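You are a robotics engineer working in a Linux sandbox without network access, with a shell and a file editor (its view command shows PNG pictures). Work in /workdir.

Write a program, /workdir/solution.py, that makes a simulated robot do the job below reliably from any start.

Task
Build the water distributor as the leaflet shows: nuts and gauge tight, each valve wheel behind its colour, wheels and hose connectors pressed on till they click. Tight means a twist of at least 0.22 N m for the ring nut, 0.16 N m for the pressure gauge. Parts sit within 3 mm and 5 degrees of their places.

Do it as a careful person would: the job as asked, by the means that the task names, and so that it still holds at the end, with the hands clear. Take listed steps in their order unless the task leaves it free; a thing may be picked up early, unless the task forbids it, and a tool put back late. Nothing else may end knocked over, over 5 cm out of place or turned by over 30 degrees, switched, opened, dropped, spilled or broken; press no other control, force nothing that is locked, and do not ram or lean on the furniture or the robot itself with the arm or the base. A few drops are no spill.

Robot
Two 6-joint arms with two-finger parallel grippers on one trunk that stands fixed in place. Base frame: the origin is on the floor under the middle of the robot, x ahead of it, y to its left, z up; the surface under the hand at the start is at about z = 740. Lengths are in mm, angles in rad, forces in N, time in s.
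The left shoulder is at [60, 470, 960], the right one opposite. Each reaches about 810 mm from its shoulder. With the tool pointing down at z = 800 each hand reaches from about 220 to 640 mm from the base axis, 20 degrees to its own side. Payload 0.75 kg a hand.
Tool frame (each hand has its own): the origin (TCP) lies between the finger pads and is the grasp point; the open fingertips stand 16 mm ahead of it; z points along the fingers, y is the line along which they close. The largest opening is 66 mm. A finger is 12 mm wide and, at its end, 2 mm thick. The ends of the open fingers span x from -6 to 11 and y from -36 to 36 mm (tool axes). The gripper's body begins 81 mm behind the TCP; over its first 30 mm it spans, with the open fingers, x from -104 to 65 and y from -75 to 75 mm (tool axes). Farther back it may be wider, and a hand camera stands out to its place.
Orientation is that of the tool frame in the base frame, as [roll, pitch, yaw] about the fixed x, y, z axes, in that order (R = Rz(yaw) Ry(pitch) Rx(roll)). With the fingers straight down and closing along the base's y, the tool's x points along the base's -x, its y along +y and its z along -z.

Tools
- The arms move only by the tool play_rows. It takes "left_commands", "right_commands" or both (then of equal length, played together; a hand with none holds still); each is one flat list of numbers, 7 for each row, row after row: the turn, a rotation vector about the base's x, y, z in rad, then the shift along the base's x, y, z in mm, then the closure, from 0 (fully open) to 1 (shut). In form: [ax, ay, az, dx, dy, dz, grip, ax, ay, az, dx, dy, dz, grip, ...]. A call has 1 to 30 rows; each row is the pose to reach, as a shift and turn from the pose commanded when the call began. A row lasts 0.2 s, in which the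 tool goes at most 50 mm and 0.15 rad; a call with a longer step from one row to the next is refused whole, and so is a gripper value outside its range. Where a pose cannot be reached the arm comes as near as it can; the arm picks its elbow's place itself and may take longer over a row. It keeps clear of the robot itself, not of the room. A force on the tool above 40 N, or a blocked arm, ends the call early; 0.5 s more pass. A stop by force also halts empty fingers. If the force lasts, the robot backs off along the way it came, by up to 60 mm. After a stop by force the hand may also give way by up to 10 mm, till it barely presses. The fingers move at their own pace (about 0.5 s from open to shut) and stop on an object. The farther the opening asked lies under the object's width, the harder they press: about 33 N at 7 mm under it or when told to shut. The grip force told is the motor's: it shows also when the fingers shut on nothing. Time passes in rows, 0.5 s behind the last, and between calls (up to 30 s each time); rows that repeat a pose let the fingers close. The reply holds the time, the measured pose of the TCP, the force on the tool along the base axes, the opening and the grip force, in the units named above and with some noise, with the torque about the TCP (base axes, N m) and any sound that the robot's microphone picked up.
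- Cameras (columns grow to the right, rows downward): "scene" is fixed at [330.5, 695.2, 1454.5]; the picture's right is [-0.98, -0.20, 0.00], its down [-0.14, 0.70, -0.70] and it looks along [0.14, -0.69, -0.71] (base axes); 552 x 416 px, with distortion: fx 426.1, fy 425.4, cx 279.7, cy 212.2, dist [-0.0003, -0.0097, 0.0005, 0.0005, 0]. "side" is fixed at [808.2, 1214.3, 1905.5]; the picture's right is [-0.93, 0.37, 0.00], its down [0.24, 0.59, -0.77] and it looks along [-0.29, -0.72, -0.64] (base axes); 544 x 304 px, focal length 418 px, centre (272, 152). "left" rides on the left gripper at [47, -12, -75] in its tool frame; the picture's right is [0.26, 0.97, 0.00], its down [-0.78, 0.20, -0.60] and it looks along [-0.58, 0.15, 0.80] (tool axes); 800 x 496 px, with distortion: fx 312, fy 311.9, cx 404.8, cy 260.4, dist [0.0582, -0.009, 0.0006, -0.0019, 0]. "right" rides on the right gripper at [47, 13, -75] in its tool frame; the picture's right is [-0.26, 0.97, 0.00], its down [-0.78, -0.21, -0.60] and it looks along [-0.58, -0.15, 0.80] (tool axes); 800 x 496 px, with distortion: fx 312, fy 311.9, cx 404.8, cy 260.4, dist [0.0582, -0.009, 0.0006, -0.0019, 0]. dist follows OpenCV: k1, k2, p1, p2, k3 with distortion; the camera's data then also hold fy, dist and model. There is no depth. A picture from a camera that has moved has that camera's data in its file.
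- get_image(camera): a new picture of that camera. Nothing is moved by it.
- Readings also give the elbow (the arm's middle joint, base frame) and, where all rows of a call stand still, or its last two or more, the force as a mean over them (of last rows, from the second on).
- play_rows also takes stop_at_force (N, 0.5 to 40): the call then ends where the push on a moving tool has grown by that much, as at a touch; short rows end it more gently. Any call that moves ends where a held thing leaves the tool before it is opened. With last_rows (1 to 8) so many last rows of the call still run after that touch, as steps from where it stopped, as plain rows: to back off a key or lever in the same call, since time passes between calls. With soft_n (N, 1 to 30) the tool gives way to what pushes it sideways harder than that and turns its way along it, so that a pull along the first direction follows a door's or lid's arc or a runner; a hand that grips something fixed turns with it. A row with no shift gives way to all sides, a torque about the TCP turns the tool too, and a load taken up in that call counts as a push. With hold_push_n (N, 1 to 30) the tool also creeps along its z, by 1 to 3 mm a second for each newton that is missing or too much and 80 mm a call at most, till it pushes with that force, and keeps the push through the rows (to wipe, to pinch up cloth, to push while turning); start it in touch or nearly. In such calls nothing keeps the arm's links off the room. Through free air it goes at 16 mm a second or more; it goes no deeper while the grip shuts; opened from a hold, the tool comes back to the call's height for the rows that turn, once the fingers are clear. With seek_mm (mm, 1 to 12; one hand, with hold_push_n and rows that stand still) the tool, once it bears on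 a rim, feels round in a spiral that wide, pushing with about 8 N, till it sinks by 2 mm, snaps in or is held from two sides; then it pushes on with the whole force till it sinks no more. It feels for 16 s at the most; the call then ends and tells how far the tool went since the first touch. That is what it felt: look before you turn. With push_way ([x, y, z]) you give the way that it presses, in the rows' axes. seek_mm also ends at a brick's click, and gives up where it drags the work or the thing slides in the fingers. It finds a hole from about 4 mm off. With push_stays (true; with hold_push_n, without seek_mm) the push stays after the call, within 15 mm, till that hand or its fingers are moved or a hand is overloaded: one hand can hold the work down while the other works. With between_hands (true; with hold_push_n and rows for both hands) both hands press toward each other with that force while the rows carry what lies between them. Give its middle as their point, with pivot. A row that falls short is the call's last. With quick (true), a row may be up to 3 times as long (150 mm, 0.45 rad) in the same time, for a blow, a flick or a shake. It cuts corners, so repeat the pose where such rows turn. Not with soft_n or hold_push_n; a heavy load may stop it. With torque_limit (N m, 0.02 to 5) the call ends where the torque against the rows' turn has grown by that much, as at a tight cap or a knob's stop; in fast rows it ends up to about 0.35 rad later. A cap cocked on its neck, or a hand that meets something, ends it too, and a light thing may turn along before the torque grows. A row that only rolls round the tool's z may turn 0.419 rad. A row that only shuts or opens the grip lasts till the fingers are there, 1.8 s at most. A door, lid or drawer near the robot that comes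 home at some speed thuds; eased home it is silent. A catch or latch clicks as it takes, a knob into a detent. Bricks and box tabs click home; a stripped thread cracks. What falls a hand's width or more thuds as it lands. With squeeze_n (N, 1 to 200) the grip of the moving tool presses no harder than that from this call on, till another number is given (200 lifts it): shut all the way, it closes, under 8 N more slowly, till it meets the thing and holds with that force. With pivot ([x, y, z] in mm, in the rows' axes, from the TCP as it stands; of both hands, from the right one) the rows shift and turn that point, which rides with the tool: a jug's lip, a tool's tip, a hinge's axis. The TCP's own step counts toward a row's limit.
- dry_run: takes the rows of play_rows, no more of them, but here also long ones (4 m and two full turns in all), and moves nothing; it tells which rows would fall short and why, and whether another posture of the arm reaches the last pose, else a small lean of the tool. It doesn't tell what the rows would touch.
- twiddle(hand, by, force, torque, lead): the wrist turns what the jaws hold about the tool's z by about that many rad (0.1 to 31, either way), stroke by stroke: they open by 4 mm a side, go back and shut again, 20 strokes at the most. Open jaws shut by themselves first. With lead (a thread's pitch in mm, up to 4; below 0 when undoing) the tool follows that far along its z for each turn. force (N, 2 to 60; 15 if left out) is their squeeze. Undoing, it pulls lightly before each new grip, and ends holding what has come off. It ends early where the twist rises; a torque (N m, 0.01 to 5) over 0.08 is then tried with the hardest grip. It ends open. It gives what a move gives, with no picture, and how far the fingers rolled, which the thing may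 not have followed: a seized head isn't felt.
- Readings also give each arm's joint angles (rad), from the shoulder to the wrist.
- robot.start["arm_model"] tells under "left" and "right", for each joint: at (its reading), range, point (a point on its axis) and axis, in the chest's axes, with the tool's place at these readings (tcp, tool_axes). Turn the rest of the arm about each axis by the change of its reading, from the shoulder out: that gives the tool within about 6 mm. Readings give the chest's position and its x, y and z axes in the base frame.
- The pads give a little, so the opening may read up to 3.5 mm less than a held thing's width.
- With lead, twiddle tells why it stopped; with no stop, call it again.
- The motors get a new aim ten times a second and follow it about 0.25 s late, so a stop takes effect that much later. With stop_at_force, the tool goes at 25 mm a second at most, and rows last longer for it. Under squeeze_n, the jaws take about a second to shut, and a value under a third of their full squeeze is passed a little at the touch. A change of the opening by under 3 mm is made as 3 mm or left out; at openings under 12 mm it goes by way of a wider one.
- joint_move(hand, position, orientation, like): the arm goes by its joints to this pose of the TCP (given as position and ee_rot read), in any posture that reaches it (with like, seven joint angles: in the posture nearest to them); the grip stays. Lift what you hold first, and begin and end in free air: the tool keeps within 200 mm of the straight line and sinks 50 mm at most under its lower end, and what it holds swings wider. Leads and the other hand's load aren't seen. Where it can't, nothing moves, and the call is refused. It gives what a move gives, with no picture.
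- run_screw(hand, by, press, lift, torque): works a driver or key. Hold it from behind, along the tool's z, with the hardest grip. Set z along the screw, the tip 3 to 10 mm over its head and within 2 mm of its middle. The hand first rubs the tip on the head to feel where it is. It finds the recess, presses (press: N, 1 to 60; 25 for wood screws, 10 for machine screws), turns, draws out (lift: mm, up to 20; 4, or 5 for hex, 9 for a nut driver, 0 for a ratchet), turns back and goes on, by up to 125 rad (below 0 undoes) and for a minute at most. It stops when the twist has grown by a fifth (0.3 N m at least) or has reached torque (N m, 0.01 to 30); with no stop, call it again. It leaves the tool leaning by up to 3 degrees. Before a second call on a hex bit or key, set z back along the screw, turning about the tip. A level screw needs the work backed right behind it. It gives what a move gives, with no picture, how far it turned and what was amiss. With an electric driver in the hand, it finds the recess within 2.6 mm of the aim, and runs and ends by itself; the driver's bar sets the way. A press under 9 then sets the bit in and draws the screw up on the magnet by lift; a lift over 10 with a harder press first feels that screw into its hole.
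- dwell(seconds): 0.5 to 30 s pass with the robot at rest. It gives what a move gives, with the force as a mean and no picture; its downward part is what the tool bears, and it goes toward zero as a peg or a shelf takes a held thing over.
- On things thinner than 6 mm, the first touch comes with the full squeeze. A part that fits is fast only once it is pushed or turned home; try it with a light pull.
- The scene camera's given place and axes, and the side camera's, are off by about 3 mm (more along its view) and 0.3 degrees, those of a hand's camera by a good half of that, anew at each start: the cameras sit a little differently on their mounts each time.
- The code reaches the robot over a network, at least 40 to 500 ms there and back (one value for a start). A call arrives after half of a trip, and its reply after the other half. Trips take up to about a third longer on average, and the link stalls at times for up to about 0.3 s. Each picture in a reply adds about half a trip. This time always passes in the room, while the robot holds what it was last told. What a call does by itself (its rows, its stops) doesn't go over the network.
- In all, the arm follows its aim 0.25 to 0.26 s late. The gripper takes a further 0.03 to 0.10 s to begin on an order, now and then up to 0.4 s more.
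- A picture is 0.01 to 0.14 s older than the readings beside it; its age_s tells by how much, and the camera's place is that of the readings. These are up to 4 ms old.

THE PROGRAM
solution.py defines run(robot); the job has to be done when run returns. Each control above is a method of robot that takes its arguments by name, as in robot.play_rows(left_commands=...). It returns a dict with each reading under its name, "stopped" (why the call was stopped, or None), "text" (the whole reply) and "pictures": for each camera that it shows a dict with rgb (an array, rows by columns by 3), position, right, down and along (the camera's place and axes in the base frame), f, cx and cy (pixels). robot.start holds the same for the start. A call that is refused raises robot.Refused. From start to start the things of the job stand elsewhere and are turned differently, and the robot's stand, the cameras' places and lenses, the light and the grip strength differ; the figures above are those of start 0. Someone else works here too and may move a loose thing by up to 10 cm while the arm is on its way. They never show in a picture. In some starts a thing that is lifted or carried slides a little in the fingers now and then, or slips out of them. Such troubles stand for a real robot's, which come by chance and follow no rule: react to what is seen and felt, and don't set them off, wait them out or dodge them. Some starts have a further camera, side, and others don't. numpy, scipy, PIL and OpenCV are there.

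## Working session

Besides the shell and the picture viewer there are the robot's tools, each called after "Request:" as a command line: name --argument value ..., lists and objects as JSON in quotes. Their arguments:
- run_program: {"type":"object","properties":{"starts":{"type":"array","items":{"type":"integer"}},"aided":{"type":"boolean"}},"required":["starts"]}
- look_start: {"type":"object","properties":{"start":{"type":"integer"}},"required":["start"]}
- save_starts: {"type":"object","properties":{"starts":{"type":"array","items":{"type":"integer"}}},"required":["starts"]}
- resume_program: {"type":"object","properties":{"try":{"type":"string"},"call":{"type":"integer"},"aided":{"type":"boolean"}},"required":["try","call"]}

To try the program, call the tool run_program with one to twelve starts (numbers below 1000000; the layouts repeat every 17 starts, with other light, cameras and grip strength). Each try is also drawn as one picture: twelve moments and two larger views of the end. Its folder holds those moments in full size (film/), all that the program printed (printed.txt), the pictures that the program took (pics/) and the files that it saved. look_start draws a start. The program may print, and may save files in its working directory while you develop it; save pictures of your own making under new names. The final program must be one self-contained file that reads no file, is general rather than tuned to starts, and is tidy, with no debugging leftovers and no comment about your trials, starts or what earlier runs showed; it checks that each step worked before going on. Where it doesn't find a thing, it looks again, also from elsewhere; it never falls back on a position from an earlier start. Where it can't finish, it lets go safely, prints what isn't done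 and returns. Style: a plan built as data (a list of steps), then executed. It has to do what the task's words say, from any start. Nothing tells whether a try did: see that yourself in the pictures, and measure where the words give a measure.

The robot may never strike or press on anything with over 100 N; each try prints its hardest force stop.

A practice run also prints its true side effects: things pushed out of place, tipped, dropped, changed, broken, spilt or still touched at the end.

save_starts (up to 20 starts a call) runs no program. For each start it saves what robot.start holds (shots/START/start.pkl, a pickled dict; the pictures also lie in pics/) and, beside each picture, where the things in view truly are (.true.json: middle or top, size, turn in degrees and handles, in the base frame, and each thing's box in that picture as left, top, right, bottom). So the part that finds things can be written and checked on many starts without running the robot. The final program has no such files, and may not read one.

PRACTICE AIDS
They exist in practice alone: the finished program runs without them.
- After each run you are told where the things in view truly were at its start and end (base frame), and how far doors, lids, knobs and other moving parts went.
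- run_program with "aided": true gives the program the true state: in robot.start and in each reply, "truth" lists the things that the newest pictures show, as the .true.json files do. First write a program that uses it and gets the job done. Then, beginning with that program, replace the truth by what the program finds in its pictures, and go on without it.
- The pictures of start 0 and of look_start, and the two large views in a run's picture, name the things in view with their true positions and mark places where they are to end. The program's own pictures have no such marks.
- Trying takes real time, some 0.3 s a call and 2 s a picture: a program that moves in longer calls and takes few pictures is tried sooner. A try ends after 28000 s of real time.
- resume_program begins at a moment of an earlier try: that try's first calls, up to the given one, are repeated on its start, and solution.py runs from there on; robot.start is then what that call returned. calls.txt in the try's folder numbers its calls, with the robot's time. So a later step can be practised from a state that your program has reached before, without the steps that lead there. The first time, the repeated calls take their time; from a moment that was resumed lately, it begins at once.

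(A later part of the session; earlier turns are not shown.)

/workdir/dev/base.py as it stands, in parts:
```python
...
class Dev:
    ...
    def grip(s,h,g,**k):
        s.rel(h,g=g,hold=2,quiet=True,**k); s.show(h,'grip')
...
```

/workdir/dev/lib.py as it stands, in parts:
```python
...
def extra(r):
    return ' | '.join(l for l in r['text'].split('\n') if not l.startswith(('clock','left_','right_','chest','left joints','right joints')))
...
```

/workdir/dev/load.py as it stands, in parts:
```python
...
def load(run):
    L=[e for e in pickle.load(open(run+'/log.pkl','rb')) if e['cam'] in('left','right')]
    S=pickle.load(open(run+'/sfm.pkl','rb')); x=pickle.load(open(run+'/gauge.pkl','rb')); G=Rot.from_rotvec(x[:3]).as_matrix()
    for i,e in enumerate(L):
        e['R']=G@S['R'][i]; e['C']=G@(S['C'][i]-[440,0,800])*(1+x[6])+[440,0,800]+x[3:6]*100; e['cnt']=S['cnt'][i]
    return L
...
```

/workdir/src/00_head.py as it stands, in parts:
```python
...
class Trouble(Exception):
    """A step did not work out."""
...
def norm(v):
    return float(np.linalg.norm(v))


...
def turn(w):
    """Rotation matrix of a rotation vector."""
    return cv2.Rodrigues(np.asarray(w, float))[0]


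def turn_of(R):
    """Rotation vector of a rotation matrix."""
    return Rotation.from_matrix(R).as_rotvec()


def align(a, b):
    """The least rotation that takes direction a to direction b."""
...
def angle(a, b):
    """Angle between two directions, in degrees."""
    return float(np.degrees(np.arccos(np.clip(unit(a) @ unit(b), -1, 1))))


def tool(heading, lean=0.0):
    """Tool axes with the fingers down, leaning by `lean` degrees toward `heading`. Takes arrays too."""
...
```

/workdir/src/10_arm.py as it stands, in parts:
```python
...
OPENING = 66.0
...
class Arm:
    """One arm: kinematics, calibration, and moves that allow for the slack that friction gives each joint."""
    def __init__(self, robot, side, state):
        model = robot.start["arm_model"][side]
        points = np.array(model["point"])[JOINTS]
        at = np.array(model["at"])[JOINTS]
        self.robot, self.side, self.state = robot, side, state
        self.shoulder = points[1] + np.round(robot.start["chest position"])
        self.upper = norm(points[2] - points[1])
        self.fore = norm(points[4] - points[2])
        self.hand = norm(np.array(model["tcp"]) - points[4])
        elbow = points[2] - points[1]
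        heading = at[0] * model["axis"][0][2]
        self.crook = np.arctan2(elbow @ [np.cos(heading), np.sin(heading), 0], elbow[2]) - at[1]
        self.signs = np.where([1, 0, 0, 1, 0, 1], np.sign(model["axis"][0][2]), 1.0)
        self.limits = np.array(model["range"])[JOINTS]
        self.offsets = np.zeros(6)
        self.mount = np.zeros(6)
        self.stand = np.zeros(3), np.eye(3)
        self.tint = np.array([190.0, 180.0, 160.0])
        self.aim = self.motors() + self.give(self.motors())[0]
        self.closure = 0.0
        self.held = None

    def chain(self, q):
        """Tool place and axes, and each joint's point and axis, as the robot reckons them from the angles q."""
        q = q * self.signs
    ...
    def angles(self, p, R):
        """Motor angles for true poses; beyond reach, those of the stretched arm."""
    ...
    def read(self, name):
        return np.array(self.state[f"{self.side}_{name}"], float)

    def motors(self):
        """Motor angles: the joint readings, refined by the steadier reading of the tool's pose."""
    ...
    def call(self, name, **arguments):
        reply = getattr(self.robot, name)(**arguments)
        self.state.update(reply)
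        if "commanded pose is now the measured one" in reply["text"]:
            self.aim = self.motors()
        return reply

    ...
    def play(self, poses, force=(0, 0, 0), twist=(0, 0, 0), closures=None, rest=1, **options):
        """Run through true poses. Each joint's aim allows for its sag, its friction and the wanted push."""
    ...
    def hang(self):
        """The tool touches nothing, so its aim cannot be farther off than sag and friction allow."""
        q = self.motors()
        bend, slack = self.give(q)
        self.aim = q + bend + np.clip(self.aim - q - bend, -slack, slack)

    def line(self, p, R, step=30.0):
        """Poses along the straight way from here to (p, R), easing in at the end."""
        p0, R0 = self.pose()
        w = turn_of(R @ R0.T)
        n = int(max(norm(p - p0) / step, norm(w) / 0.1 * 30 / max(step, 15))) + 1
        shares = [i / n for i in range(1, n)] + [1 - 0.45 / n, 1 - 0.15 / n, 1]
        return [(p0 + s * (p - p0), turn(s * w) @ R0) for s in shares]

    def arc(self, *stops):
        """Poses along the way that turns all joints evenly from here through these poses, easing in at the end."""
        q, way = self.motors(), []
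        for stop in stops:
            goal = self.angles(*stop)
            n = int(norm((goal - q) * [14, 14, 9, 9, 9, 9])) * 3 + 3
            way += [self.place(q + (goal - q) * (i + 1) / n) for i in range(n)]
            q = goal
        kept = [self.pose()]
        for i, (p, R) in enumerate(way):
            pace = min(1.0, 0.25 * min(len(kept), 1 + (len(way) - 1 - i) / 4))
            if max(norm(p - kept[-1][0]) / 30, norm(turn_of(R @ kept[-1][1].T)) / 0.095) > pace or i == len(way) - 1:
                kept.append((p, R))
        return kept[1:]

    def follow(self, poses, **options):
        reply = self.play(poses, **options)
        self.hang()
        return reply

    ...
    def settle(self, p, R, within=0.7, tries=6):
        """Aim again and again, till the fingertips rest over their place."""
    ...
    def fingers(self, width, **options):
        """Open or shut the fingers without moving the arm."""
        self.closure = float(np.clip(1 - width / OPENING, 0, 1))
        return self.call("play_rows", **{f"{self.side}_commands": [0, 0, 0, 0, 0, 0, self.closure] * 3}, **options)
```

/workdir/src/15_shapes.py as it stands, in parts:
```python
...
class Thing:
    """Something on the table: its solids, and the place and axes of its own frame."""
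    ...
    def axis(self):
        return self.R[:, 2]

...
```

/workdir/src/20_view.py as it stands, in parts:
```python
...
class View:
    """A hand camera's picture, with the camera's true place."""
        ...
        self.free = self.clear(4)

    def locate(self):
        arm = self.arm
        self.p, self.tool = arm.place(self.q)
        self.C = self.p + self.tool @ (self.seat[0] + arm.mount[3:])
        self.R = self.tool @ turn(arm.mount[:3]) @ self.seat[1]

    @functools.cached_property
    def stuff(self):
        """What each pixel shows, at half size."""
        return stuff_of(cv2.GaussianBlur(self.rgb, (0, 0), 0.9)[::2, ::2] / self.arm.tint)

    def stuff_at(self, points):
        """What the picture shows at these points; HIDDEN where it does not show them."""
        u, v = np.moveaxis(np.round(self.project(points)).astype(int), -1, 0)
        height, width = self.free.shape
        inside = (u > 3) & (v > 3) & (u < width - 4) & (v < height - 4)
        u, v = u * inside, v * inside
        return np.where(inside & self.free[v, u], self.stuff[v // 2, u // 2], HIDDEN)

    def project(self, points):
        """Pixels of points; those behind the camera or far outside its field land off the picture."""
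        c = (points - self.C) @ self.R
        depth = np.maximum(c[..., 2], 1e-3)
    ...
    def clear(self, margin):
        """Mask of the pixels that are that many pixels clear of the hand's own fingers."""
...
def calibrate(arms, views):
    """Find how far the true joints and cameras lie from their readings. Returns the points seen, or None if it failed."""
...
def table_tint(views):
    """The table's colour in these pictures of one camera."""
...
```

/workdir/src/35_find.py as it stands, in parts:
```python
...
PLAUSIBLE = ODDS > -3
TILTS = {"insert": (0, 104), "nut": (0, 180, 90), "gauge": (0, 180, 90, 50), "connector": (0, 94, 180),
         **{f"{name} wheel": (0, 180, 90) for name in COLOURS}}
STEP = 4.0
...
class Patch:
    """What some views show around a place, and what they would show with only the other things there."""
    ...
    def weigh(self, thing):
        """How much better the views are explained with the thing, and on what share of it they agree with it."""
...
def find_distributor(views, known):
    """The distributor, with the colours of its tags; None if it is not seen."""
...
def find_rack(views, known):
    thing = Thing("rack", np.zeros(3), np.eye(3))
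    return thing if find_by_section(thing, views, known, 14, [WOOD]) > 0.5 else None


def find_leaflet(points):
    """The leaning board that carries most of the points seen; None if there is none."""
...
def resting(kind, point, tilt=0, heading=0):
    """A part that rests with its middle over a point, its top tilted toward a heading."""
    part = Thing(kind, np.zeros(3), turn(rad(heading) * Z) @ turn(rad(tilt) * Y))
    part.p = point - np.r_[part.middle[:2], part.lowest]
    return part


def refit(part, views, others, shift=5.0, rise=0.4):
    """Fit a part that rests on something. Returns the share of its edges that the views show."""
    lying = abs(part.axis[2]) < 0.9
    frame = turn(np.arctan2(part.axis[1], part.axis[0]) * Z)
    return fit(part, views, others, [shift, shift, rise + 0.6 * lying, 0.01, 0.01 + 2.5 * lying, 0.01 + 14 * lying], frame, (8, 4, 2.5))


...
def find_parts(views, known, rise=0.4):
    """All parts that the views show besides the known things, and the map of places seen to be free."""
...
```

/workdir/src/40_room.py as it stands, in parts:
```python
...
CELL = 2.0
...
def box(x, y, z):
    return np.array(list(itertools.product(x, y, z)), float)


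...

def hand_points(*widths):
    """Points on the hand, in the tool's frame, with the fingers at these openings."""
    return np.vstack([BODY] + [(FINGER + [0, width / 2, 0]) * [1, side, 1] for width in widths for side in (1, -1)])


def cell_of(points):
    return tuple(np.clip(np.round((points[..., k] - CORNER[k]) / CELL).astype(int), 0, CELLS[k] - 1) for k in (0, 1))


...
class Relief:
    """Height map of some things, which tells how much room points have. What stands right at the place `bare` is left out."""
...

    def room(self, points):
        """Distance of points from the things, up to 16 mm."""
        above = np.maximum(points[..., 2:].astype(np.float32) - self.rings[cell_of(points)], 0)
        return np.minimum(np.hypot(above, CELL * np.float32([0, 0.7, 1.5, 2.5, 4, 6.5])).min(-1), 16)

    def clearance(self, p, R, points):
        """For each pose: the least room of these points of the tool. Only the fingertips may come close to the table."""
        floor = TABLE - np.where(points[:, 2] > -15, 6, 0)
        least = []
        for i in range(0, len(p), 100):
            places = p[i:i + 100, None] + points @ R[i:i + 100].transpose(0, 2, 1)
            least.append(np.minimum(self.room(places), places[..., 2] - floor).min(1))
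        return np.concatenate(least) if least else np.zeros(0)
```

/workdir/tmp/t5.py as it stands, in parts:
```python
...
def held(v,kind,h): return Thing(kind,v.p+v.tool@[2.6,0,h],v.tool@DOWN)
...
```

```bash
cd /workdir && python3 - <<'E'
s=open('src/40_room.py').read()
a=s.index('    def clearance')
s=s[:a]+'''    def clearance(self, p, R, points):
        """For each pose: the least room of these points of the tool. The fingertips may come close to the table."""
        floor, margin = TABLE - 20 * (points[:, 2] > -15), 3 * (points[:, 2] < -70)
        least = [np.zeros(0)]
        for i in range(0, len(p), 100):
            places = p[i:i + 100, None] + points @ R[i:i + 100].transpose(0, 2, 1)
            places[..., 2] -= margin
            least.append(np.minimum(self.room(places), places[..., 2] - floor).min(1))
        return np.concatenate(least)


'''
s=s.replace('''def hand_points(*widths):''','''@functools.cache
def hand_points(*widths):''')
open('src/40_room.py','w').write(s)
s=open('src/10_arm.py').read()
s=s.replace('''        """Poses along the way that turns all joints evenly from here through these poses, easing in at the end."""
        q, way = self.motors(), []
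        for stop in stops:
            goal = self.angles(*stop)
''','''        """Poses along the way that turns all joints evenly from here through these motor angles, easing in and out."""
        q, way = self.motors(), []
        for goal in stops:
''')
s=s.replace('''        self.closure = 0.0
        self.held = None
''','''        self.closure = 0.0
        self.hold = None
        self.parked = False
        self.heard = ""
''')
s=s.replace('''        self.state.update(reply)
''','''        self.state.update(reply)
        self.heard += "".join(line for line in reply["text"].splitlines() if line.startswith("heard"))
''')
open('src/10_arm.py','w').write(s)
E
cat > src/45_route.py <<'E'
# ---------------------------------------------------------------- ways to grip and to pass a part on

PAD = np.array([2.6, 0.0, 9.0])
TIP = box((-3, 8), (0,), (16,))
LEANS = np.arange(-60.0, 61, 4)
HEADINGS = np.arange(0.0, 360, 15)
HOVER = 50.0
GAP = 14.0
HOP = 2.5
NO_WAY = 60.0
GRIPS = {"insert": (27, 13), "nut": (10.5, 35), "gauge": (21, 41), "connector": (19, 31),
         **{f"{name} wheel": (10.5, 33) for name in COLOURS}}
STANCE = np.dtype([("arm", int), ("point", float, 3), ("heading", float), ("lean", float), ("slant", float),
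                   ("sweep", float), ("rest", int), ("cost", float), ("total", float)])


def grip_point(part):
    return part.at(GRIPS[part.kind][0] * Z)


def grip_pose(point, heading, lean):
    """The tool's pose with its pads at a point, or just so much higher that its tips clear the table."""
    R = tool(heading, lean)
    p = point - R @ PAD
    p[..., 2] = np.maximum(p[..., 2], TABLE + 2 - (R[..., 2, :] @ TIP.T).min(-1))
    return p, R


def stances(arms, point, width, relief, headings=HEADINGS):
    """For each arm, heading and lean: what it costs to have the fingers around a point."""
    found = np.zeros((len(arms), len(headings), len(LEANS)), STANCE)
    found["point"], found["heading"], found["lean"], found["cost"] = point, headings[:, None], LEANS, np.inf
    found["slant"], found["rest"] = LEANS, -1
    p, R = grip_pose(point, headings[:, None], LEANS)
    for k, arm in enumerate(arms):
        strain = np.maximum(arm.strain(p, R), arm.strain(p + HOVER * Z, R))
        ok = strain < 0.93
        room = relief.clearance(p[ok], R[ok], hand_points(width, width + GAP))
        found["arm"][k] = k
        found["cost"][k][ok] = np.where(room > 3, 2 * strain[ok] ** 2 + (7 / np.maximum(room, 3)) ** 2, np.inf)
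    found["cost"] += (LEANS / 55) ** 2
    return found


def usable(found):
    found = found[np.isfinite(found["cost"])]
    found["total"] = found["cost"]
    return found


def grasps(arms, part, relief):
    """The ways to take a part where it rests. Their slant is the tool's lean against the part's own axis."""
    tilt, foot = angle(part.axis, Z), np.degrees(np.arctan2(-part.axis[1], -part.axis[0]))
    lying = 20 < tilt < 160
    found = stances(arms, grip_point(part), GRIPS[part.kind][1], relief, foot + np.array([0, 180]) if lying else HEADINGS)
    found["slant"] -= np.array([[tilt], [-tilt]]) if lying else 180 * round(tilt / 180)
    return usable(found)


def rests(arms, kind, spots, tilts, relief):
    """The ways to set a part down at these spots, or to take it from there. Those that share a resting pose share a number."""
    found = [np.zeros(0, STANCE)]
    for number, (spot, tilt) in enumerate(itertools.product(spots, tilts)):
        point = np.r_[spot[:2], grip_point(resting(kind, spot, tilt))[2]]
        ways = stances(arms, point, GRIPS[kind][1], relief)
        ways["cost"] += 30 / max(relief.open_at(spot) - 20, 1)
        for sign in (1, -1) if tilt % 180 else (1,):
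            ways["slant"] = LEANS - sign * tilt
            ways["rest"] = 360 * number + (HEADINGS[:, None] + 90 - 90 * sign) % 360 * bool(tilt % 180)
            found.append(usable(ways))
    return np.concatenate(found)


def strokes(arms, point, width, relief):
    """The ways to turn a part clockwise, each with the sweep that suits it."""
    found = stances(arms, point, width, relief, np.arange(360.0, 0, -5))
    single = found["cost"].copy()
    total = single.copy()
    found["cost"] = np.inf
    for n in range(1, 29):
        total += np.roll(single, -n, 1)
        cost = total / (n + 1) + 160 / (5 * n)
        better = (cost < found["cost"]) & (n >= 6)
        found["cost"][better], found["sweep"][better] = cost[better], 5 * n
    return usable(found)


def onward(places, arm, slant):
    """What each place costs from here on, for a part that this arm holds at this slant. The table takes it a little askew."""
    off = np.abs((places["slant"] - slant + 180) % 360 - 180)
    fits = off <= np.where(places["rest"] < 0, 2.6, 8.6)
    return np.where((places["arm"] == arm) & (fits | (places["rest"] >= 0)), places["total"] + off ** 2 / 32 + NO_WAY * ~fits, np.inf)


def worth(ways, places):
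    """What each way to take a part costs, with the best of the places that it leads to."""
    keys, index = np.unique(np.c_[ways["arm"], ways["slant"]], axis=0, return_inverse=True)
    return ways["cost"] + np.array([onward(places, *key).min(initial=np.inf) for key in keys])[index.ravel()]


def relays(ends, stops):
    """The ends and the stops on the table, each with the cost of the best way from there to an end."""
    stops["total"] = np.inf
    for _ in range(3):
        best = np.full(stops["rest"].max(initial=0) + 1, np.inf)
        np.minimum.at(best, stops["rest"], worth(stops, np.r_[ends, stops]))
        stops["total"] = stops["cost"] + HOP + best[stops["rest"]]
    return np.r_[ends, stops]
E
python3 - <<'E'
s=open('/workdir/src/40_room.py').read()
s=s.replace('''    def room(self, points):''','''    @functools.cached_property
    def open(self):
        return CELL * cv2.distanceTransform(np.uint8(self.rings[..., 0] == 0), cv2.DIST_L2, 5)

    def open_at(self, points):
        """How far places on the table are from the nearest thing."""
        return self.open[cell_of(points)]

    def room(self, points):''')
open('/workdir/src/40_room.py','w').write(s)
E
cat > src/50_bench.py <<'E'
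# ---------------------------------------------------------------- looking and travelling

PARK = (270, 420, 960, 0, 0)
SURVEY = [(240, 260, 930, -10, 15), (490, 200, 950, -30, 35), (470, 160, 960, -50, 35), (480, 410, 910, -100, -20),
          (460, 430, 950, -110, -10), (480, 330, 960, -60, -10), (490, 20, 940, -90, 30), (390, 60, 980, -140, -25),
          (360, 220, 960, -80, -35), (340, 210, 960, -120, -40), (290, 290, 1000, -100, -35), (440, -20, 980, -10, 30),
          (430, 60, 920, 40, -15), (440, 260, 960, 10, -25), (490, 380, 890, 90, -40)]
STOCK = {"insert": 4, "nut": 4, "gauge": 1, "connector": 4, **{f"{name} wheel": 1 for name in COLOURS}}


def station(arm, x, y, z, heading, lean):
    """A pose that is given for the left arm, mirrored for the right one."""
    side = np.sign(arm.shoulder[1])
    return np.array([x, side * y, z]), tool(side * heading, lean)


class Bench:
    """The two arms and what is known of the table."""

    def __init__(self, robot):
        state = dict(robot.start)
        self.arms = [Arm(robot, side, state) for side in ("left", "right")]
        self.base, self.leaflet, self.rack = None, None, None
        self.loose, self.seated = [], {}
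        self.top = np.zeros(GRID.shape[:2], np.uint8)
        self.free = self.top > 0
        self.surveys = 0

    def things(self, *without):
        everything = [self.base, self.leaflet, self.rack, *self.seated.values(), *self.loose]
        return [thing for thing in everything if thing and thing not in without]

    def look(self, arm):
        return View(arm, arm.call("get_image", camera=arm.side)["pictures"][arm.side])

    def travel(self, arm, p, R, alone=True):
        """Go through free air by the joints, no higher than the things on the way call for."""
        for other in self.arms:
            if alone and other is not arm:
                self.park(other)
        arm.parked = False
        relief = Relief(self.things(arm.hold and arm.hold.part))
        points = np.vstack([hand_points(round(arm.width))] + ([arm.hold.points()] if arm.hold else []))
        start, goal, here = arm.motors(), arm.angles(p, R), arm.pose()[0]
        ways = []
        for lift in np.arange(0, 0.5, 0.04)[:, None] * [0, -1, 0, 0, 0, 0]:
            way = arm.arc(start + lift, goal + lift, goal) if lift.any() else arm.arc(goal)
            places, axes = (np.array(part) for part in zip(arm.pose(), *way))
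            aside = np.minimum(*(np.linalg.norm((places - end)[:, :2], axis=1) for end in (here, p)))
            room = relief.clearance(places - np.minimum(aside / 3, 12)[:, None] * Z, axes, points)
            ways.append(((room - np.minimum(min(room[0], room[-1]) - 3 + aside / 3, 12)).min(), way))
            if ways[-1][0] >= 0:
                break
        lack, way = max(ways, key=lambda w: w[0])
        if lack < -7:
            raise Trouble("there is no free way for the hand")
        arm.hang()
        reply = arm.follow(way, rest=2)
        if norm(arm.pose()[0] - p) > 20:
            raise Trouble(f"the hand did not arrive ({reply['stopped']})")

    def park(self, arm):
        if not arm.parked:
            self.travel(arm, *station(arm, *PARK), alone=False)
            arm.parked = True

    def survey(self):
        """Pictures of the whole table with both hands, from other places each time."""
        shift = self.surveys and np.r_[20 * np.cos(2.4 * self.surveys) - 10, 45 * np.sin(2.4 * self.surveys), 0, 0, 0]
        self.surveys += 1
        views = []
        for arm, order in zip(self.arms, (1, -1)):
            arm.fingers(OPENING)
            for place in SURVEY[::order]:
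                pose = station(arm, *np.add(place, shift))
                if arm.strain(*pose) < 1:
                    self.travel(arm, *pose)
                    views.append(self.look(arm))
        return views

    def set_up(self):
        """Calibrate the arms on the scene, find the things, and take the table as the level."""
        views = []
        for _ in range(3):
            views = views[-15:] + self.survey()
            points = calibrate(self.arms, views)
            if points is None:
                continue
            for arm in self.arms:
                arm.tint = table_tint([view for view in views if view.arm is arm])
            self.leaflet = find_leaflet(points)
            self.base = self.leaflet and find_distributor(views, [self.leaflet])
            if self.base:
                break
        else:
            raise Trouble("the distributor and the leaflet were not found")
        parts = find_parts(views, self.things(), rise=3)[0]
        self.level(np.array([self.base.p] + [part.p for part in parts if part.axis[2] > 0.99 and part.notes["edges"] > 0.8]), views)
        self.take_stock(views)

    def level(self, feet, views):
        """Tilt and shift the frame so that these points, and the things that stand there, are level at the table's height."""
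        middle, weight = feet.mean(0), np.ones(len(feet))
        A = np.c_[feet[:, :2] - middle[:2], weight]
        for _ in range(5):
            slope = np.linalg.solve(A.T * weight @ A + np.diag([2e3, 2e3, 0]), A.T * weight @ feet[:, 2])
            weight = 1 / (1 + ((A @ slope - feet[:, 2]) / 0.7) ** 2)
        tilt = align([-slope[0], -slope[1], 1], Z)
        shift = np.r_[middle[:2], TABLE] - tilt @ np.r_[middle[:2], slope[2]]
        for arm in self.arms:
            arm.stand = shift, tilt
        for view in views:
            view.locate()
        for thing in self.things():
            thing.p, thing.R = tilt @ thing.p + shift, tilt @ thing.R

    def move_base(self, p, R):
        """Note a new pose of the distributor, with all that sits on it."""
        spin, origin = R @ self.base.R.T, self.base.p
        for thing in [self.base, *self.seated.values()]:
            thing.p, thing.R = p + spin @ (thing.p - origin), spin @ thing.R

    def refit_base(self, views, shift=2.0):
        """Follow small shifts of the distributor. Tells whether the views show it there."""
        R = align(self.base.axis, Z) @ self.base.R
        trial = Thing("distributor", np.r_[self.base.p[:2], TABLE], R, self.base.solids)
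        edges = fit(trial, views, self.things(self.base), [shift, shift, 0.05, 0.01, 0.01, shift / 4], R, (3 * shift, 2.5))
        if edges > 0.6:
            self.move_base(trial.p, trial.R)
        return edges > 0.6

    def take_stock(self, views):
        """Find all things anew in the views of a survey."""
        self.loose, self.rack = [], None
        if not self.refit_base(views[::2]):
            base = find_distributor(views, [self.leaflet])
            if not base:
                raise Trouble("the distributor is not seen")
            self.move_base(base.p, base.R)
        self.rack = find_rack(views, self.things())
        found, self.free = find_parts(views, self.things())
        for part in sorted(found, key=lambda part: -part.notes["edges"]):
            known = sum(thing.kind == part.kind for thing in self.things())
            if part.notes["edges"] > (0.8 if known >= STOCK[part.kind] else 0.6):
                self.loose.append(part)
        sure = [thing.p for thing in self.loose if thing.notes["edges"] > 0.8] + [self.base.at(x * X) for x in (-170, 170)]
        cells = np.round((np.array(sure) - GRID[0, 0])[:, 1::-1] / STEP).astype(np.int32)
        cv2.fillConvexPoly(self.top, cv2.convexHull(np.vstack([cells, np.argwhere(self.top)[:, ::-1].astype(np.int32)])), 1)

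    def spots(self, relief, count=12):
        """Free places on the table that the arms reach well; first those that both reach."""
        points = GRID[self.free & (self.top > 0)]
        reach = np.sort([np.linalg.norm((points - arm.shoulder)[:, :2], axis=1) for arm in self.arms], 0)
        room = relief.open_at(points)
        rating = np.minimum(room, 60) - np.maximum(reach[1] - 560, 0) / 5
        rating[(room < 30) | (reach[0] > 630)] = -np.inf
        chosen = []
        while len(chosen) < count and np.isfinite(rating.max(initial=-np.inf)):
            chosen.append(points[rating.argmax()])
            rating[np.linalg.norm(points - chosen[-1], axis=1) < 45 + 6 * len(chosen)] = -np.inf
        return chosen
E
```

```text
(no output)
```

```bash
cd /workdir && sed -i 's/TILTS = {"insert": (0, 104), "nut": (0, 180, 90), "gauge": (0, 180, 90, 50), "connector": (0, 94, 180),/TILTS = {"insert": (0, 104), "nut": (0, 90, 180), "gauge": (0, 90, 180, 50), "connector": (0, 94, 180),/; s/\*\*{f"{name} wheel": (0, 180, 90) for name in COLOURS}}/**{f"{name} wheel": (0, 90, 180) for name in COLOURS}}/' src/35_find.py && cat > src/60_hands.py <<'E'
# ---------------------------------------------------------------- taking, carrying and setting down


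class Hold:
    """A part between the pads, which centre and square it: its place and axes in the tool's frame."""

    def __init__(self, arm, part):
        self.arm, self.part = arm, part
        self.note(*arm.pose())
        pinch = self.pinch * [1, 0, 1]
        self.R = align(self.R[:, 2], self.R[:, 2] * [1, 0, 1]) @ self.R
        self.p += pinch - self.pinch

    def note(self, p, R):
        self.p, self.R = R.T @ (self.part.p - p), R.T @ self.part.R

    def where(self):
        p, R = self.arm.pose()
        self.part.p, self.part.R = p + R @ self.p, R @ self.R
        return self.part.p

    @property
    def pinch(self):
        return self.p + GRIPS[self.part.kind][0] * self.R[:, 2]

    @property
    def slant(self):
        return float(np.degrees(np.arctan2(-self.R[0, 2], -self.R[2, 2])))

    @property
    def lost(self):
        return self.arm.width < GRIPS[self.part.kind][1] / 3

    def points(self):
        solid, around = self.part.solids[0], rad(np.arange(0, 360, 45))[:, None]
        return np.stack(np.broadcast_arrays(solid.r * np.cos(around), solid.r * np.sin(around), solid.z), -1).reshape(-1, 3) @ self.R.T + self.p

    def upright(self, origin, heading):
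        """The tool's pose that holds the part upright with its foot at a point."""
        R = tool(heading, self.slant)
        R = align(R @ self.R[:, 2], Z) @ R
        return origin - R @ self.p, R


class Hands(Bench):
    """Moves parts about."""

    def hover(self, way, alone=True):
        """Bring the open hand over the place of a grip, and look."""
        arm = self.arms[way["arm"]]
        p, R = grip_pose(way["point"], way["heading"], way["lean"])
        if arm.width < OPENING - 3:
            arm.fingers(OPENING)
        self.travel(arm, p + (HOVER - max(way["lean"], 0) / 4) * Z, R, alone)
        return arm, self.look(arm)

    def descend(self, arm, p, R, within=1.0):
        height = arm.pose()[0][2] - p[2]
        arm.follow([(p + share * height * Z, R) for share in (1, 0.9, 0.7, 0.45, 0.25, 0.12, 0.05, 0.02, 0)])
        if norm(arm.pose()[0] - p) < 7:
            arm.settle(p, R, within)
        if norm(arm.pose()[0] - p) > 4:
            raise Trouble("the hand met something on its way down")

    def rise(self, arm, height=HOVER - 5):
        p, R = arm.pose()
        arm.hang()
        arm.follow([(p + share * height * Z, R) for share in (0.05, 0.15, 0.35, 0.6, 0.85, 1)])

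    def pinch(self, arm, width):
        arm.fingers(0)
        if abs(arm.width - width) > 3:
            arm.fingers(width + GAP)
            raise Trouble("the fingers did not shut on what they should")

    def let_go(self, arm):
        """Take the load off the fingers, then open them."""
        arm.play([arm.pose()])
        arm.fingers(arm.width + GAP)
        arm.hang()
        arm.hold = None

    def pick(self, part, way):
        arm, view = self.hover(way)
        others, width = self.things(part), GRIPS[part.kind][1]
        if refit(part, [view], others, rise=0.1) < 0.55 or Patch([view], part.middle, 30, others).weigh(part)[1] < 0.6:
            raise Trouble(f"the {part.kind} is not where it was")
        heading = way["heading"]
        if abs(part.axis[2]) < 0.9:
            heading += (np.degrees(np.arctan2(part.axis[1], part.axis[0])) - heading + 90) % 180 - 90
        arm.fingers(width + GAP)
        self.descend(arm, *grip_pose(grip_point(part), heading, way["lean"]))
        self.pinch(arm, width)
        arm.hold = Hold(arm, part)
        self.rise(arm)
        return arm

    def measure(self, arm):
        """See how the part sits in the fingers now."""
        hold, view = arm.hold, self.look(arm)
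        hold.where()
        if hold.lost:
            raise Trouble(f"the {hold.part.kind} slipped out")
        edges = fit(hold.part, [view], self.things(hold.part), [2.5, 0.5, 2.5, 0.5, 6, 0.5], view.tool, (6, 3, 2))
        hold.note(view.p, view.tool)
        if edges < 0.5:
            raise Trouble(f"the {hold.part.kind} is not seen in the fingers")
        return view

    def carry(self, arm, places):
        """Take the held part to the best of these places. On the table it is set down; over a seat it stays in the hand."""
        hold = arm.hold
        for _ in range(3):
            slant = hold.slant
            cost = onward(places, self.arms.index(arm), slant)
            if not np.isfinite(cost.min(initial=np.inf)):
                raise Trouble(f"the {hold.part.kind} sits askew in the fingers")
            place = places[cost.argmin()]
            R = tool(place["heading"], slant if place["rest"] < 0 else place["lean"])
            self.travel(arm, place["point"] + (HOVER - 5) * Z - R @ hold.pinch, R)
            view = self.measure(arm)
            if abs(hold.slant - slant) < 5:
                break
        if place["rest"] >= 0:
            self.set_down(arm, place["point"], R)
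        elif not self.refit_base([view]):
            raise Trouble("the distributor is not where it was")
        return place

    def set_down(self, arm, point, R):
        hold, part = arm.hold, arm.hold.part
        lowest = (np.r_[hold.points(), TIP + Z] @ R[2]).min()
        self.descend(arm, np.r_[(point - R @ hold.pinch)[:2], TABLE + 0.3 - lowest], R, within=1.5)
        hold.where()
        self.let_go(arm)
        tilt = min(TILTS[part.kind], key=lambda tilt: abs(tilt - angle(part.axis, Z)))
        rest = resting(part.kind, np.r_[(part.middle if tilt else part.p)[:2], TABLE], tilt, np.degrees(np.arctan2(part.axis[1], part.axis[0])))
        part.p, part.R = rest.p, rest.R
        self.rise(arm)

    def choose(self, parts, places):
        """The cheapest part to take to these places: its cost, the part, and the grip."""
        best = np.inf, None, None
        for part in parts:
            ways = grasps(self.arms, part, Relief(self.things(part)))
            cost = worth(ways, places) if len(ways) else [np.inf]
            if min(cost) < best[0]:
                best = min(cost), part, ways[np.argmin(cost)]
        return best

    def fetch(self, kind, ends):
        """Bring a part of some kind over a seat, by way of the table where no one grip serves. Returns the arm and its stance."""
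        parts, relief = [part for part in self.loose if part.kind == kind], Relief(self.things())
        if not parts or not len(ends):
            raise Trouble(f"the seat of the {kind} is out of reach" if parts else f"no {kind} is seen")
        places, stops = ends, np.zeros(0, STANCE)
        cost, part, way = self.choose(parts, places)
        for hops, tilt in enumerate(TILTS[kind][:2], 1):
            if cost > ends["cost"].min() + 1 + hops * (HOP + 3):
                stops = np.r_[stops, rests(self.arms, kind, self.spots(relief), tilt, relief, stops["rest"].max(initial=0) + 1)]
                places = relays(ends, stops)
                cost, part, way = self.choose(parts, places)
        for _ in range(6):
            if cost > NO_WAY:
                break
            arm = self.pick(part, way)
            place = self.carry(arm, places)
            if place["rest"] < 0:
                return arm, place
            cost, part, way = self.choose([part], places)
        raise Trouble(f"no grip takes the {kind} to its seat")

    def put_away(self, arm, relief):
        """Set the held part down on a free place, as it is held."""
        kind = arm.hold.part.kind
        self.carry(arm, np.concatenate([rests(self.arms, kind, self.spots(relief), tilt, relief) for tilt in TILTS[kind][:2]]))
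E
cat > src/70_build.py <<'E'
# ---------------------------------------------------------------- putting parts on

TURNS = 3.0


@dataclass(frozen=True, eq=False)
class Step:
    """A part and its seat. It first meets the seat `lip` mm over home, and goes on if it is within `play` mm."""
    kind: str
    name: str
    seat: np.ndarray
    lip: float
    play: float
    clicks: bool = False
    pitch: float = 0.0
    twist: float = 0.0


class Builder(Hands):
    """Puts parts on the distributor."""

    def ways_at(self, step, height=None, width=None):
        """The ways to have a hand at a seat: strokes for a part that is screwed on."""
        seat, (grip, across) = self.base.at(step.seat), GRIPS[step.kind]
        relief = Relief(self.things(), seat)
        if step.pitch:
            return strokes(self.arms, seat + grip * Z, across, relief)
        return usable(stances(self.arms, seat + (height or grip) * Z, across if width is None else width, relief))

    def engage(self, arm, step, heading):
        """Dab the part at its seat till it goes on, each time where the seat is then likeliest to be."""
        hold, grid = arm.hold, np.stack(np.meshgrid(*[np.arange(-5, 5.01, 0.25)] * 2), -1)
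        belief, bias = np.exp(-0.5 * dot(grid, grid) / 1.3 ** 2), np.zeros(2)
        for dab in range(24):
            lip, aim = self.base.at(step.seat) + step.lip * Z, grid.reshape(-1, 2)[ndimage.gaussian_filter(belief, 4).argmax()]
            heights = (8, 8, 5, 1, -5.5) if dab % 6 else (18, 12, 9, 9, 7, 5, 1, -5.5)
            arm.play([hold.upright(lip + np.r_[aim - bias, z], heading) for z in heights])
            miss = hold.where() - lip
            if hold.lost:
                raise Trouble(f"the {step.kind} slipped out")
            if miss[2] < -2.8:
                return
            bias += 0.25 * (miss[:2] - aim)
            belief *= 1 - 0.9 / (1 + np.exp((np.linalg.norm(grid - miss[:2], axis=-1) - step.play) / 0.2))
            if dab % 6 == 5:
                arm.follow([hold.upright(lip + z * Z, heading) for z in (5, 14, 22, 25)], rest=2)
                self.refit_base([self.measure(arm)])
        raise Trouble(f"the {step.kind} does not go on")

    def push(self, arm, p, R):
        """Press down toward a pose, harder and harder, till something clicks or gives no more."""
        for force in (4, 9, 13, 17, 20, 23, 26, 29, 32):
            reply = arm.play([(p + max(arm.pose()[0][2] - p[2] - 3, -1) * Z, R)], force=-force * Z)
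            if reply["stopped"] or arm.heard or arm.pose()[0][2] < p[2] - 4 or arm.read("ft_force")[2] > 32:
                break

    def press_top(self, step, part):
        """Press a part home with the tips of the shut fingers."""
        top = part.solids[0].z.max()
        ways = self.ways_at(step, top + 7, 0)
        way = ways[ways["cost"].argmin()]
        arm, view = self.hover(way)
        self.refit_base([view])
        R = tool(way["heading"], way["lean"])
        p = self.base.at(step.seat) + top * Z - R @ [np.clip(2.5 + way["lean"], -3, 8), 0, 16]
        arm.fingers(0)
        self.descend(arm, p + (part.p[2] - self.base.at(step.seat)[2] + 4) * Z, R)
        arm.heard = ""
        self.push(arm, p, R)
        arm.play([arm.pose()])
        self.rise(arm)
        arm.fingers(OPENING)
        return arm

    def inspect(self, arm, step, part):
        """See that a part is on its seat. Returns how far it stands over home."""
        if arm.width < OPENING - 3:
            arm.fingers(OPENING)
        view = self.look(arm)
        self.refit_base([view])
        seat, others = self.base.at(step.seat), self.things(part)
        part.p, part.R = np.r_[seat[:2], np.clip(part.p[2], seat[2], seat[2] + step.lip)], np.eye(3)
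        edges = fit(part, [view], others, [0.3, 0.3, 5, 0.01, 0.01, 0.01], reaches=(5, 2.5))
        if edges < 0.5 or Patch([view], part.middle, 30, others).weigh(part)[1] < 0.6:
            raise Trouble(f"the {step.kind} is not on its seat")
        return part.p[2] - seat[2]

    def press(self, step, arm, way):
        """Press a part home: first in the grip that brought it, then from above."""
        part = self.seated[step]
        for _ in range(4):
            if arm and arm.hold:
                self.push(arm, *arm.hold.upright(self.base.at(step.seat), way["heading"]))
                arm.hold.where()
                self.let_go(arm)
                self.rise(arm)
            else:
                arm = self.press_top(step, part)
            part.notes["clicked"] = part.notes.get("clicked") or bool(arm.heard)
            proud = self.inspect(arm, step, part)
            if (part.notes["clicked"] and proud < 3) if step.clicks else proud < 1.2:
                return
        raise Trouble(f"the {step.kind} does not go home")

    def find_thread(self, arm, step, heading):
        """Let the held part sink to its thread, with small sweeps where it hangs on a shoulder."""
        start = self.base.at(step.seat) + TURNS * step.pitch * Z
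        for k in range(10):
            sweep = 3 * min(k, 1) * turn(rad(heading + 70 * (k - 1)) * Z) @ X
            arm.play([arm.hold.upright(start - Z + share * sweep, heading) for share in (1, 0, -1, 0)], force=-1.5 * Z)
            if arm.hold.where()[2] < start[2] + 2.5:
                return
        raise Trouble(f"the {step.kind} does not come down to its thread")

    def orbit(self, step, pose, degrees):
        """A pose that is turned clockwise round a seat."""
        axis, spin = self.base.at(step.seat), turn(-rad(degrees) * Z)
        return axis + spin @ (pose[0] - axis), spin @ pose[1]

    def stroke(self, arm, step, sweep, pace):
        """Turn the gripped part along its thread. Returns how far it went, and whether the twist ended the stroke."""
        p, R = arm.pose()
        angles = np.r_[pace / 3, np.arange(pace, sweep - pace / 3, pace), sweep]
        poses = [self.orbit(step, (p - step.pitch * a / 360 * Z, R), a) for a in angles]
        reply = arm.play(poses, force=-2 * Z, torque_limit=1.25 * step.twist)
        went = -np.degrees(turn_of(arm.pose()[1] @ R.T)[2])
        if reply["stopped"] and "torque" not in reply["stopped"]:
            raise Trouble(f"the turning was stopped ({reply['stopped']})")
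        return went, bool(reply["stopped"])

    def screw(self, step, arm, way):
        """Screw a part on stroke by stroke, the last ones slowly, till the twist has risen."""
        part, (grip, width) = self.seated[step], GRIPS[step.kind]
        ways = self.ways_at(step)
        best = ways[ways["cost"].argmin()]
        turned = part.notes.get("turned", 0.0)

        def start(way):
            return grip_pose(self.base.at(step.seat) + (grip + step.pitch * max(TURNS - turned / 360, 0)) * Z, way["heading"], way["lean"])

        if arm:
            self.find_thread(arm, step, way["heading"])
        while turned < 360 * (TURNS + 1.5):
            if not arm:
                way = best
                arm, view = self.hover(way)
                self.refit_base([view])
                arm.fingers(width + GAP)
                self.descend(arm, *start(way))
            if not arm.hold:
                self.pinch(arm, width)
            left = 360 * (TURNS - 0.25) - turned
            went, tight = self.stroke(arm, step, *((min(way["sweep"], left), 6.5) if left > 10 else (min(way["sweep"], 55), 2.2)))
            part.notes["turned"] = turned = turned + went
            self.let_go(arm)
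            if tight and turned > 360 * (TURNS - 0.6):
                break
            if way["cost"] > best["cost"] + 0.7:
                self.rise(arm)
                arm = None
            else:
                arm.follow([self.orbit(step, start(way), a) for a in [*np.arange(went - 3, 4, -7), 3, 1, 0]])
                arm.settle(*start(way), within=1.2)
        else:
            raise Trouble(f"the {step.kind} does not get tight")
        self.rise(arm)
        part.p = self.base.at(step.seat)
        if self.inspect(arm, step, part) > 2.5:
            raise Trouble(f"the {step.kind} stands too high")

    def put_on(self, step):
        arm = way = None
        if step not in self.seated:
            arm, way = self.fetch(step.kind, self.ways_at(step))
            self.engage(arm, step, way["heading"])
            arm.heard = ""
            self.loose.remove(arm.hold.part)
            self.seated[step] = arm.hold.part
        (self.screw if step.pitch else self.press)(step, arm, way)
        self.seated[step].done = True

    def clear_hands(self):
        """Leave what is on its seat, set down what is not, and lift the fingers clear."""
        for arm in self.arms:
            if arm.hold and arm.hold.lost:
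                arm.hold = None
            if not arm.parked and (not arm.hold or arm.hold.part not in self.loose):
                self.let_go(arm)
            if not arm.parked and arm.pose()[0][2] < TABLE + 110:
                self.rise(arm)
            if arm.hold:
                self.put_away(arm, Relief(self.things(arm.hold.part)))

    def recover(self):
        self.clear_hands()
        self.take_stock(self.survey())
E
cat > src/80_plan.py <<'E'
# ---------------------------------------------------------------- the plan


def plan(tags):
    """The leaflet's steps, in its order."""
    return [
        *(Step("insert", f"insert {k + 1}", socket - 15 * Z, lip=15, play=0.9) for k, socket in enumerate(SOCKETS)),
        *(Step("nut", f"ring nut {k + 1}", socket - 10 * Z, lip=25.5, play=2.5, pitch=2.0, twist=0.22) for k, socket in enumerate(SOCKETS)),
        Step("gauge", "pressure gauge", STUD - 8 * Z, lip=8, play=1.0, pitch=1.5, twist=0.16),
        *(Step(f"{tag} wheel", f"{tag} wheel", socket + 16.5 * Z, lip=10.5, play=1.6, clicks=True) for tag, socket in zip(tags, SOCKETS)),
        *(Step("connector", f"hose connector {k + 1}", nipple - 21.5 * Z, lip=21.5, play=1.8, clicks=True) for k, nipple in enumerate(NIPPLES)),
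    ]
E
python3 - <<'E'
s=open('/workdir/src/45_route.py').read()
a=s.index('def rests'); b=s.index('def strokes')
s=s[:a]+'''def rests(arms, kind, spots, tilt, relief, first=0):
    """The ways to set a part down at these spots, or to take it from there. Those that share a resting pose share a number."""
    found = [np.zeros(0, STANCE)]
    for number, spot in enumerate(spots):
        ways = stances(arms, np.r_[spot[:2], grip_point(resting(kind, spot, tilt))[2]], GRIPS[kind][1], relief)
        ways["cost"] += 10 / max(relief.open_at(spot) - 20, 1)
        for sign in (1, -1) if tilt else (1,):
            ways["slant"] = LEANS - sign * tilt
            ways["rest"] = first + 360 * number + (HEADINGS[:, None] + 90 - 90 * sign) % 360 * bool(tilt)
            found.append(usable(ways))
    return np.concatenate(found)


'''+s[b:]
open('/workdir/src/45_route.py','w').write(s)
E
cat > dev/trace.py <<'E'
"""Logging, snapshots and resume for development runs."""
import sys; sys.path.insert(0,'/workdir/dev')
import lib
from lib import *
import traceback
OUT=None; CUR={}
def log(*a): print(*a,file=OUT)
def short(x):
    if isinstance(x,Arm): return x.side[0].upper()
    if isinstance(x,Step): return x.name
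    if isinstance(x,Thing): return '%s%s t%.0f'%(x.kind,np.round(x.p,1),angle(x.axis,Z))
    if isinstance(x,np.void): return '<%s %s h%.0f l%.0f s%.0f sw%.0f r%d c%.1f/%.1f>'%('LR'[x['arm']],np.round(x['point']),x['heading'],x['lean'],x['slant'],x['sweep'],x['rest'],x['cost'],x['total'])
    if isinstance(x,np.ndarray): return str(np.round(x,1)) if x.shape==(3,) and x.dtype==float else '[%d]'%len(x)
    if isinstance(x,(tuple,list)): return '('+' '.join(short(y) for y in x[:4])+')'
    if isinstance(x,(float,np.floating)): return '%.2f'%x
    if isinstance(x,(int,str,bool,np.bool_,type(None))): return str(x)
    return type(x).__name__
def wrap(cls,name):
    old=getattr(cls,name)
    def f(s,*a,**k):
        d=CUR.get('d',0); log(' '*d+'> '+name,*[short(x) for x in a]); CUR['d']=d+1
        if name=='put_on': CUR['step']=a[0]; snap(s,a[0].name)
        try: r=old(s,*a,**k)
        except Trouble as e: log(' '*d+'! '+name,e); raise
        finally: CUR['d']=d
        if r is not None and not isinstance(r,(View,Arm)): log(' '*d+'< '+name,short(r))
        if name=='measure': h=a[0].hold; log(' '*d+'  pinch',h.pinch,'slant %.1f'%h.slant,'y %.1f'%np.degrees(h.R[1,2]))
        if name=='take_stock': log('  stock',len(s.loose),' '.join(short(t) for t in s.things()))
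        return r
    setattr(cls,name,f)
def snap(B,tag):
    rb=[a.robot for a in B.arms]; st=B.arms[0].state; pics=st.pop('pictures',None)
    for a in B.arms: a.robot=None
    with open('snaps.pkl','ab') as f: pickle.dump((st['clock'],tag,pickle.dumps(B),CUR.get('steps')and[s.name for s in CUR['steps']]),f)
    for a,r in zip(B.arms,rb): a.robot=r
    log('SNAP',tag,st['clock'],'cpu %.0f'%time.process_time())
def stream(path):
    with open(path,'rb') as f:
        while True:
            try: yield pickle.load(f)
            except EOFError: return
def restore(robot,run,clock=None):
    t=robot.start['clock'] if clock is None else clock
    S=min(stream('/workdir/runs/%s/snaps.pkl'%run),key=lambda s:abs(s[0]-t)); B=pickle.loads(S[2]); log('resume',run,S[1],S[0],t)
    for a in B.arms: a.robot=robot
    if robot: B.arms[0].state.update(robot.start)
    return B
def install(robot):
    global OUT
    OUT=open('out.txt','w',buffering=1)
    if 'arm_model' in robot.start: pickle.dump(robot.start,open('start.pkl','wb'))
    for cls,names in ((Bench,'survey take_stock refit_base level'),(Hands,'pick measure carry set_down fetch put_away choose'),(Builder,'engage push press_top inspect find_thread stroke put_on recover')):
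        for n in names.split(): wrap(cls,n)
    for n in 'bring_near drag shift_aside'.split():
        if hasattr(Builder,n): wrap(Builder,n)
    oldcall=Arm.call
    def call(a,name,**k):
        r=oldcall(a,name,**k); B=CUR.get('B'); st=CUR.get('step'); d=' '*CUR.get('d',0)
        if name=='get_image':
            pic={x:y for x,y in r['pictures'][a.side].items() if x!='rgb'}
            with open('views.pkl','ab') as f: pickle.dump(dict(cam=a.side,pic=pic,truth=r.get('truth'),read={x:y for x,y in a.state.items() if x not in('pictures','text','truth','arm_model')},
                cal=(a.offsets,a.mount,a.stand,a.tint),things=[(t.kind,t.p,t.R) for t in B.things()] if B else None,hold=a.hold and (a.hold.part.kind,a.hold.p,a.hold.R)),f)
            CUR['n']=CUR.get('n',0)+1; log(d+'. pic',CUR['n']-1,a.side,extra(r) if 'heard' in r['text'] else '')
        else:
            p,R=a.pose(); w=p+R@(a.hold.p if a.hold else PAD)
            if st and B.base and norm((w-B.base.at(st.seat))[:2])<15: w='seat'+str(np.round(w-B.base.at(st.seat),1))
            else: w=np.round(w,1)
            n=len(k.get(a.side+'_commands',[]))//7
            log(d+'. %.0f %s%d'%(a.state['clock'],a.side[0].upper(),n),w,'h%.1f l%.1f'%(np.degrees(np.arctan2(-R[0,1],R[1,1])),np.degrees(np.arcsin(R[2,0]))*-1),'F',np.round(a.read('ft_force')),'T',a.read('ft_torque'),'w%.1f'%a.width,extra(r)[:160])
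        return r
    Arm.call=call
    oldfit=lib.fit
    def fit_(th,views,*a,**k):
        p,ax=th.p.copy(),th.R.copy(); s=oldfit(th,views,*a,**k)
        if len(views)==1: log(' '*CUR.get('d',0)+'  fit',th.kind,'d',th.p-p,np.degrees(turn_of(th.R@ax.T)),'e%.2f'%s)
        return s
    lib.fit=fit_
    oldinit=Bench.__init__
    def init(s,robot): oldinit(s,robot); CUR['B']=s
    Bench.__init__=init
E
cat > solution.py <<'E'
import sys; sys.path.insert(0,'/workdir/dev')
from trace import *
def run(robot):
    install(robot); B=Builder(robot); B.set_up(); snap(B,'set up')
E
mv dev/trace.py dev/tracing.py; sed -i 's/from trace import/from tracing import/' solution.py; python3 -c "
import sys; sys.path.insert(0,'/workdir/dev')
from tracing import *
print(len(hand_points(30,44)))"
```

```text
1230
```

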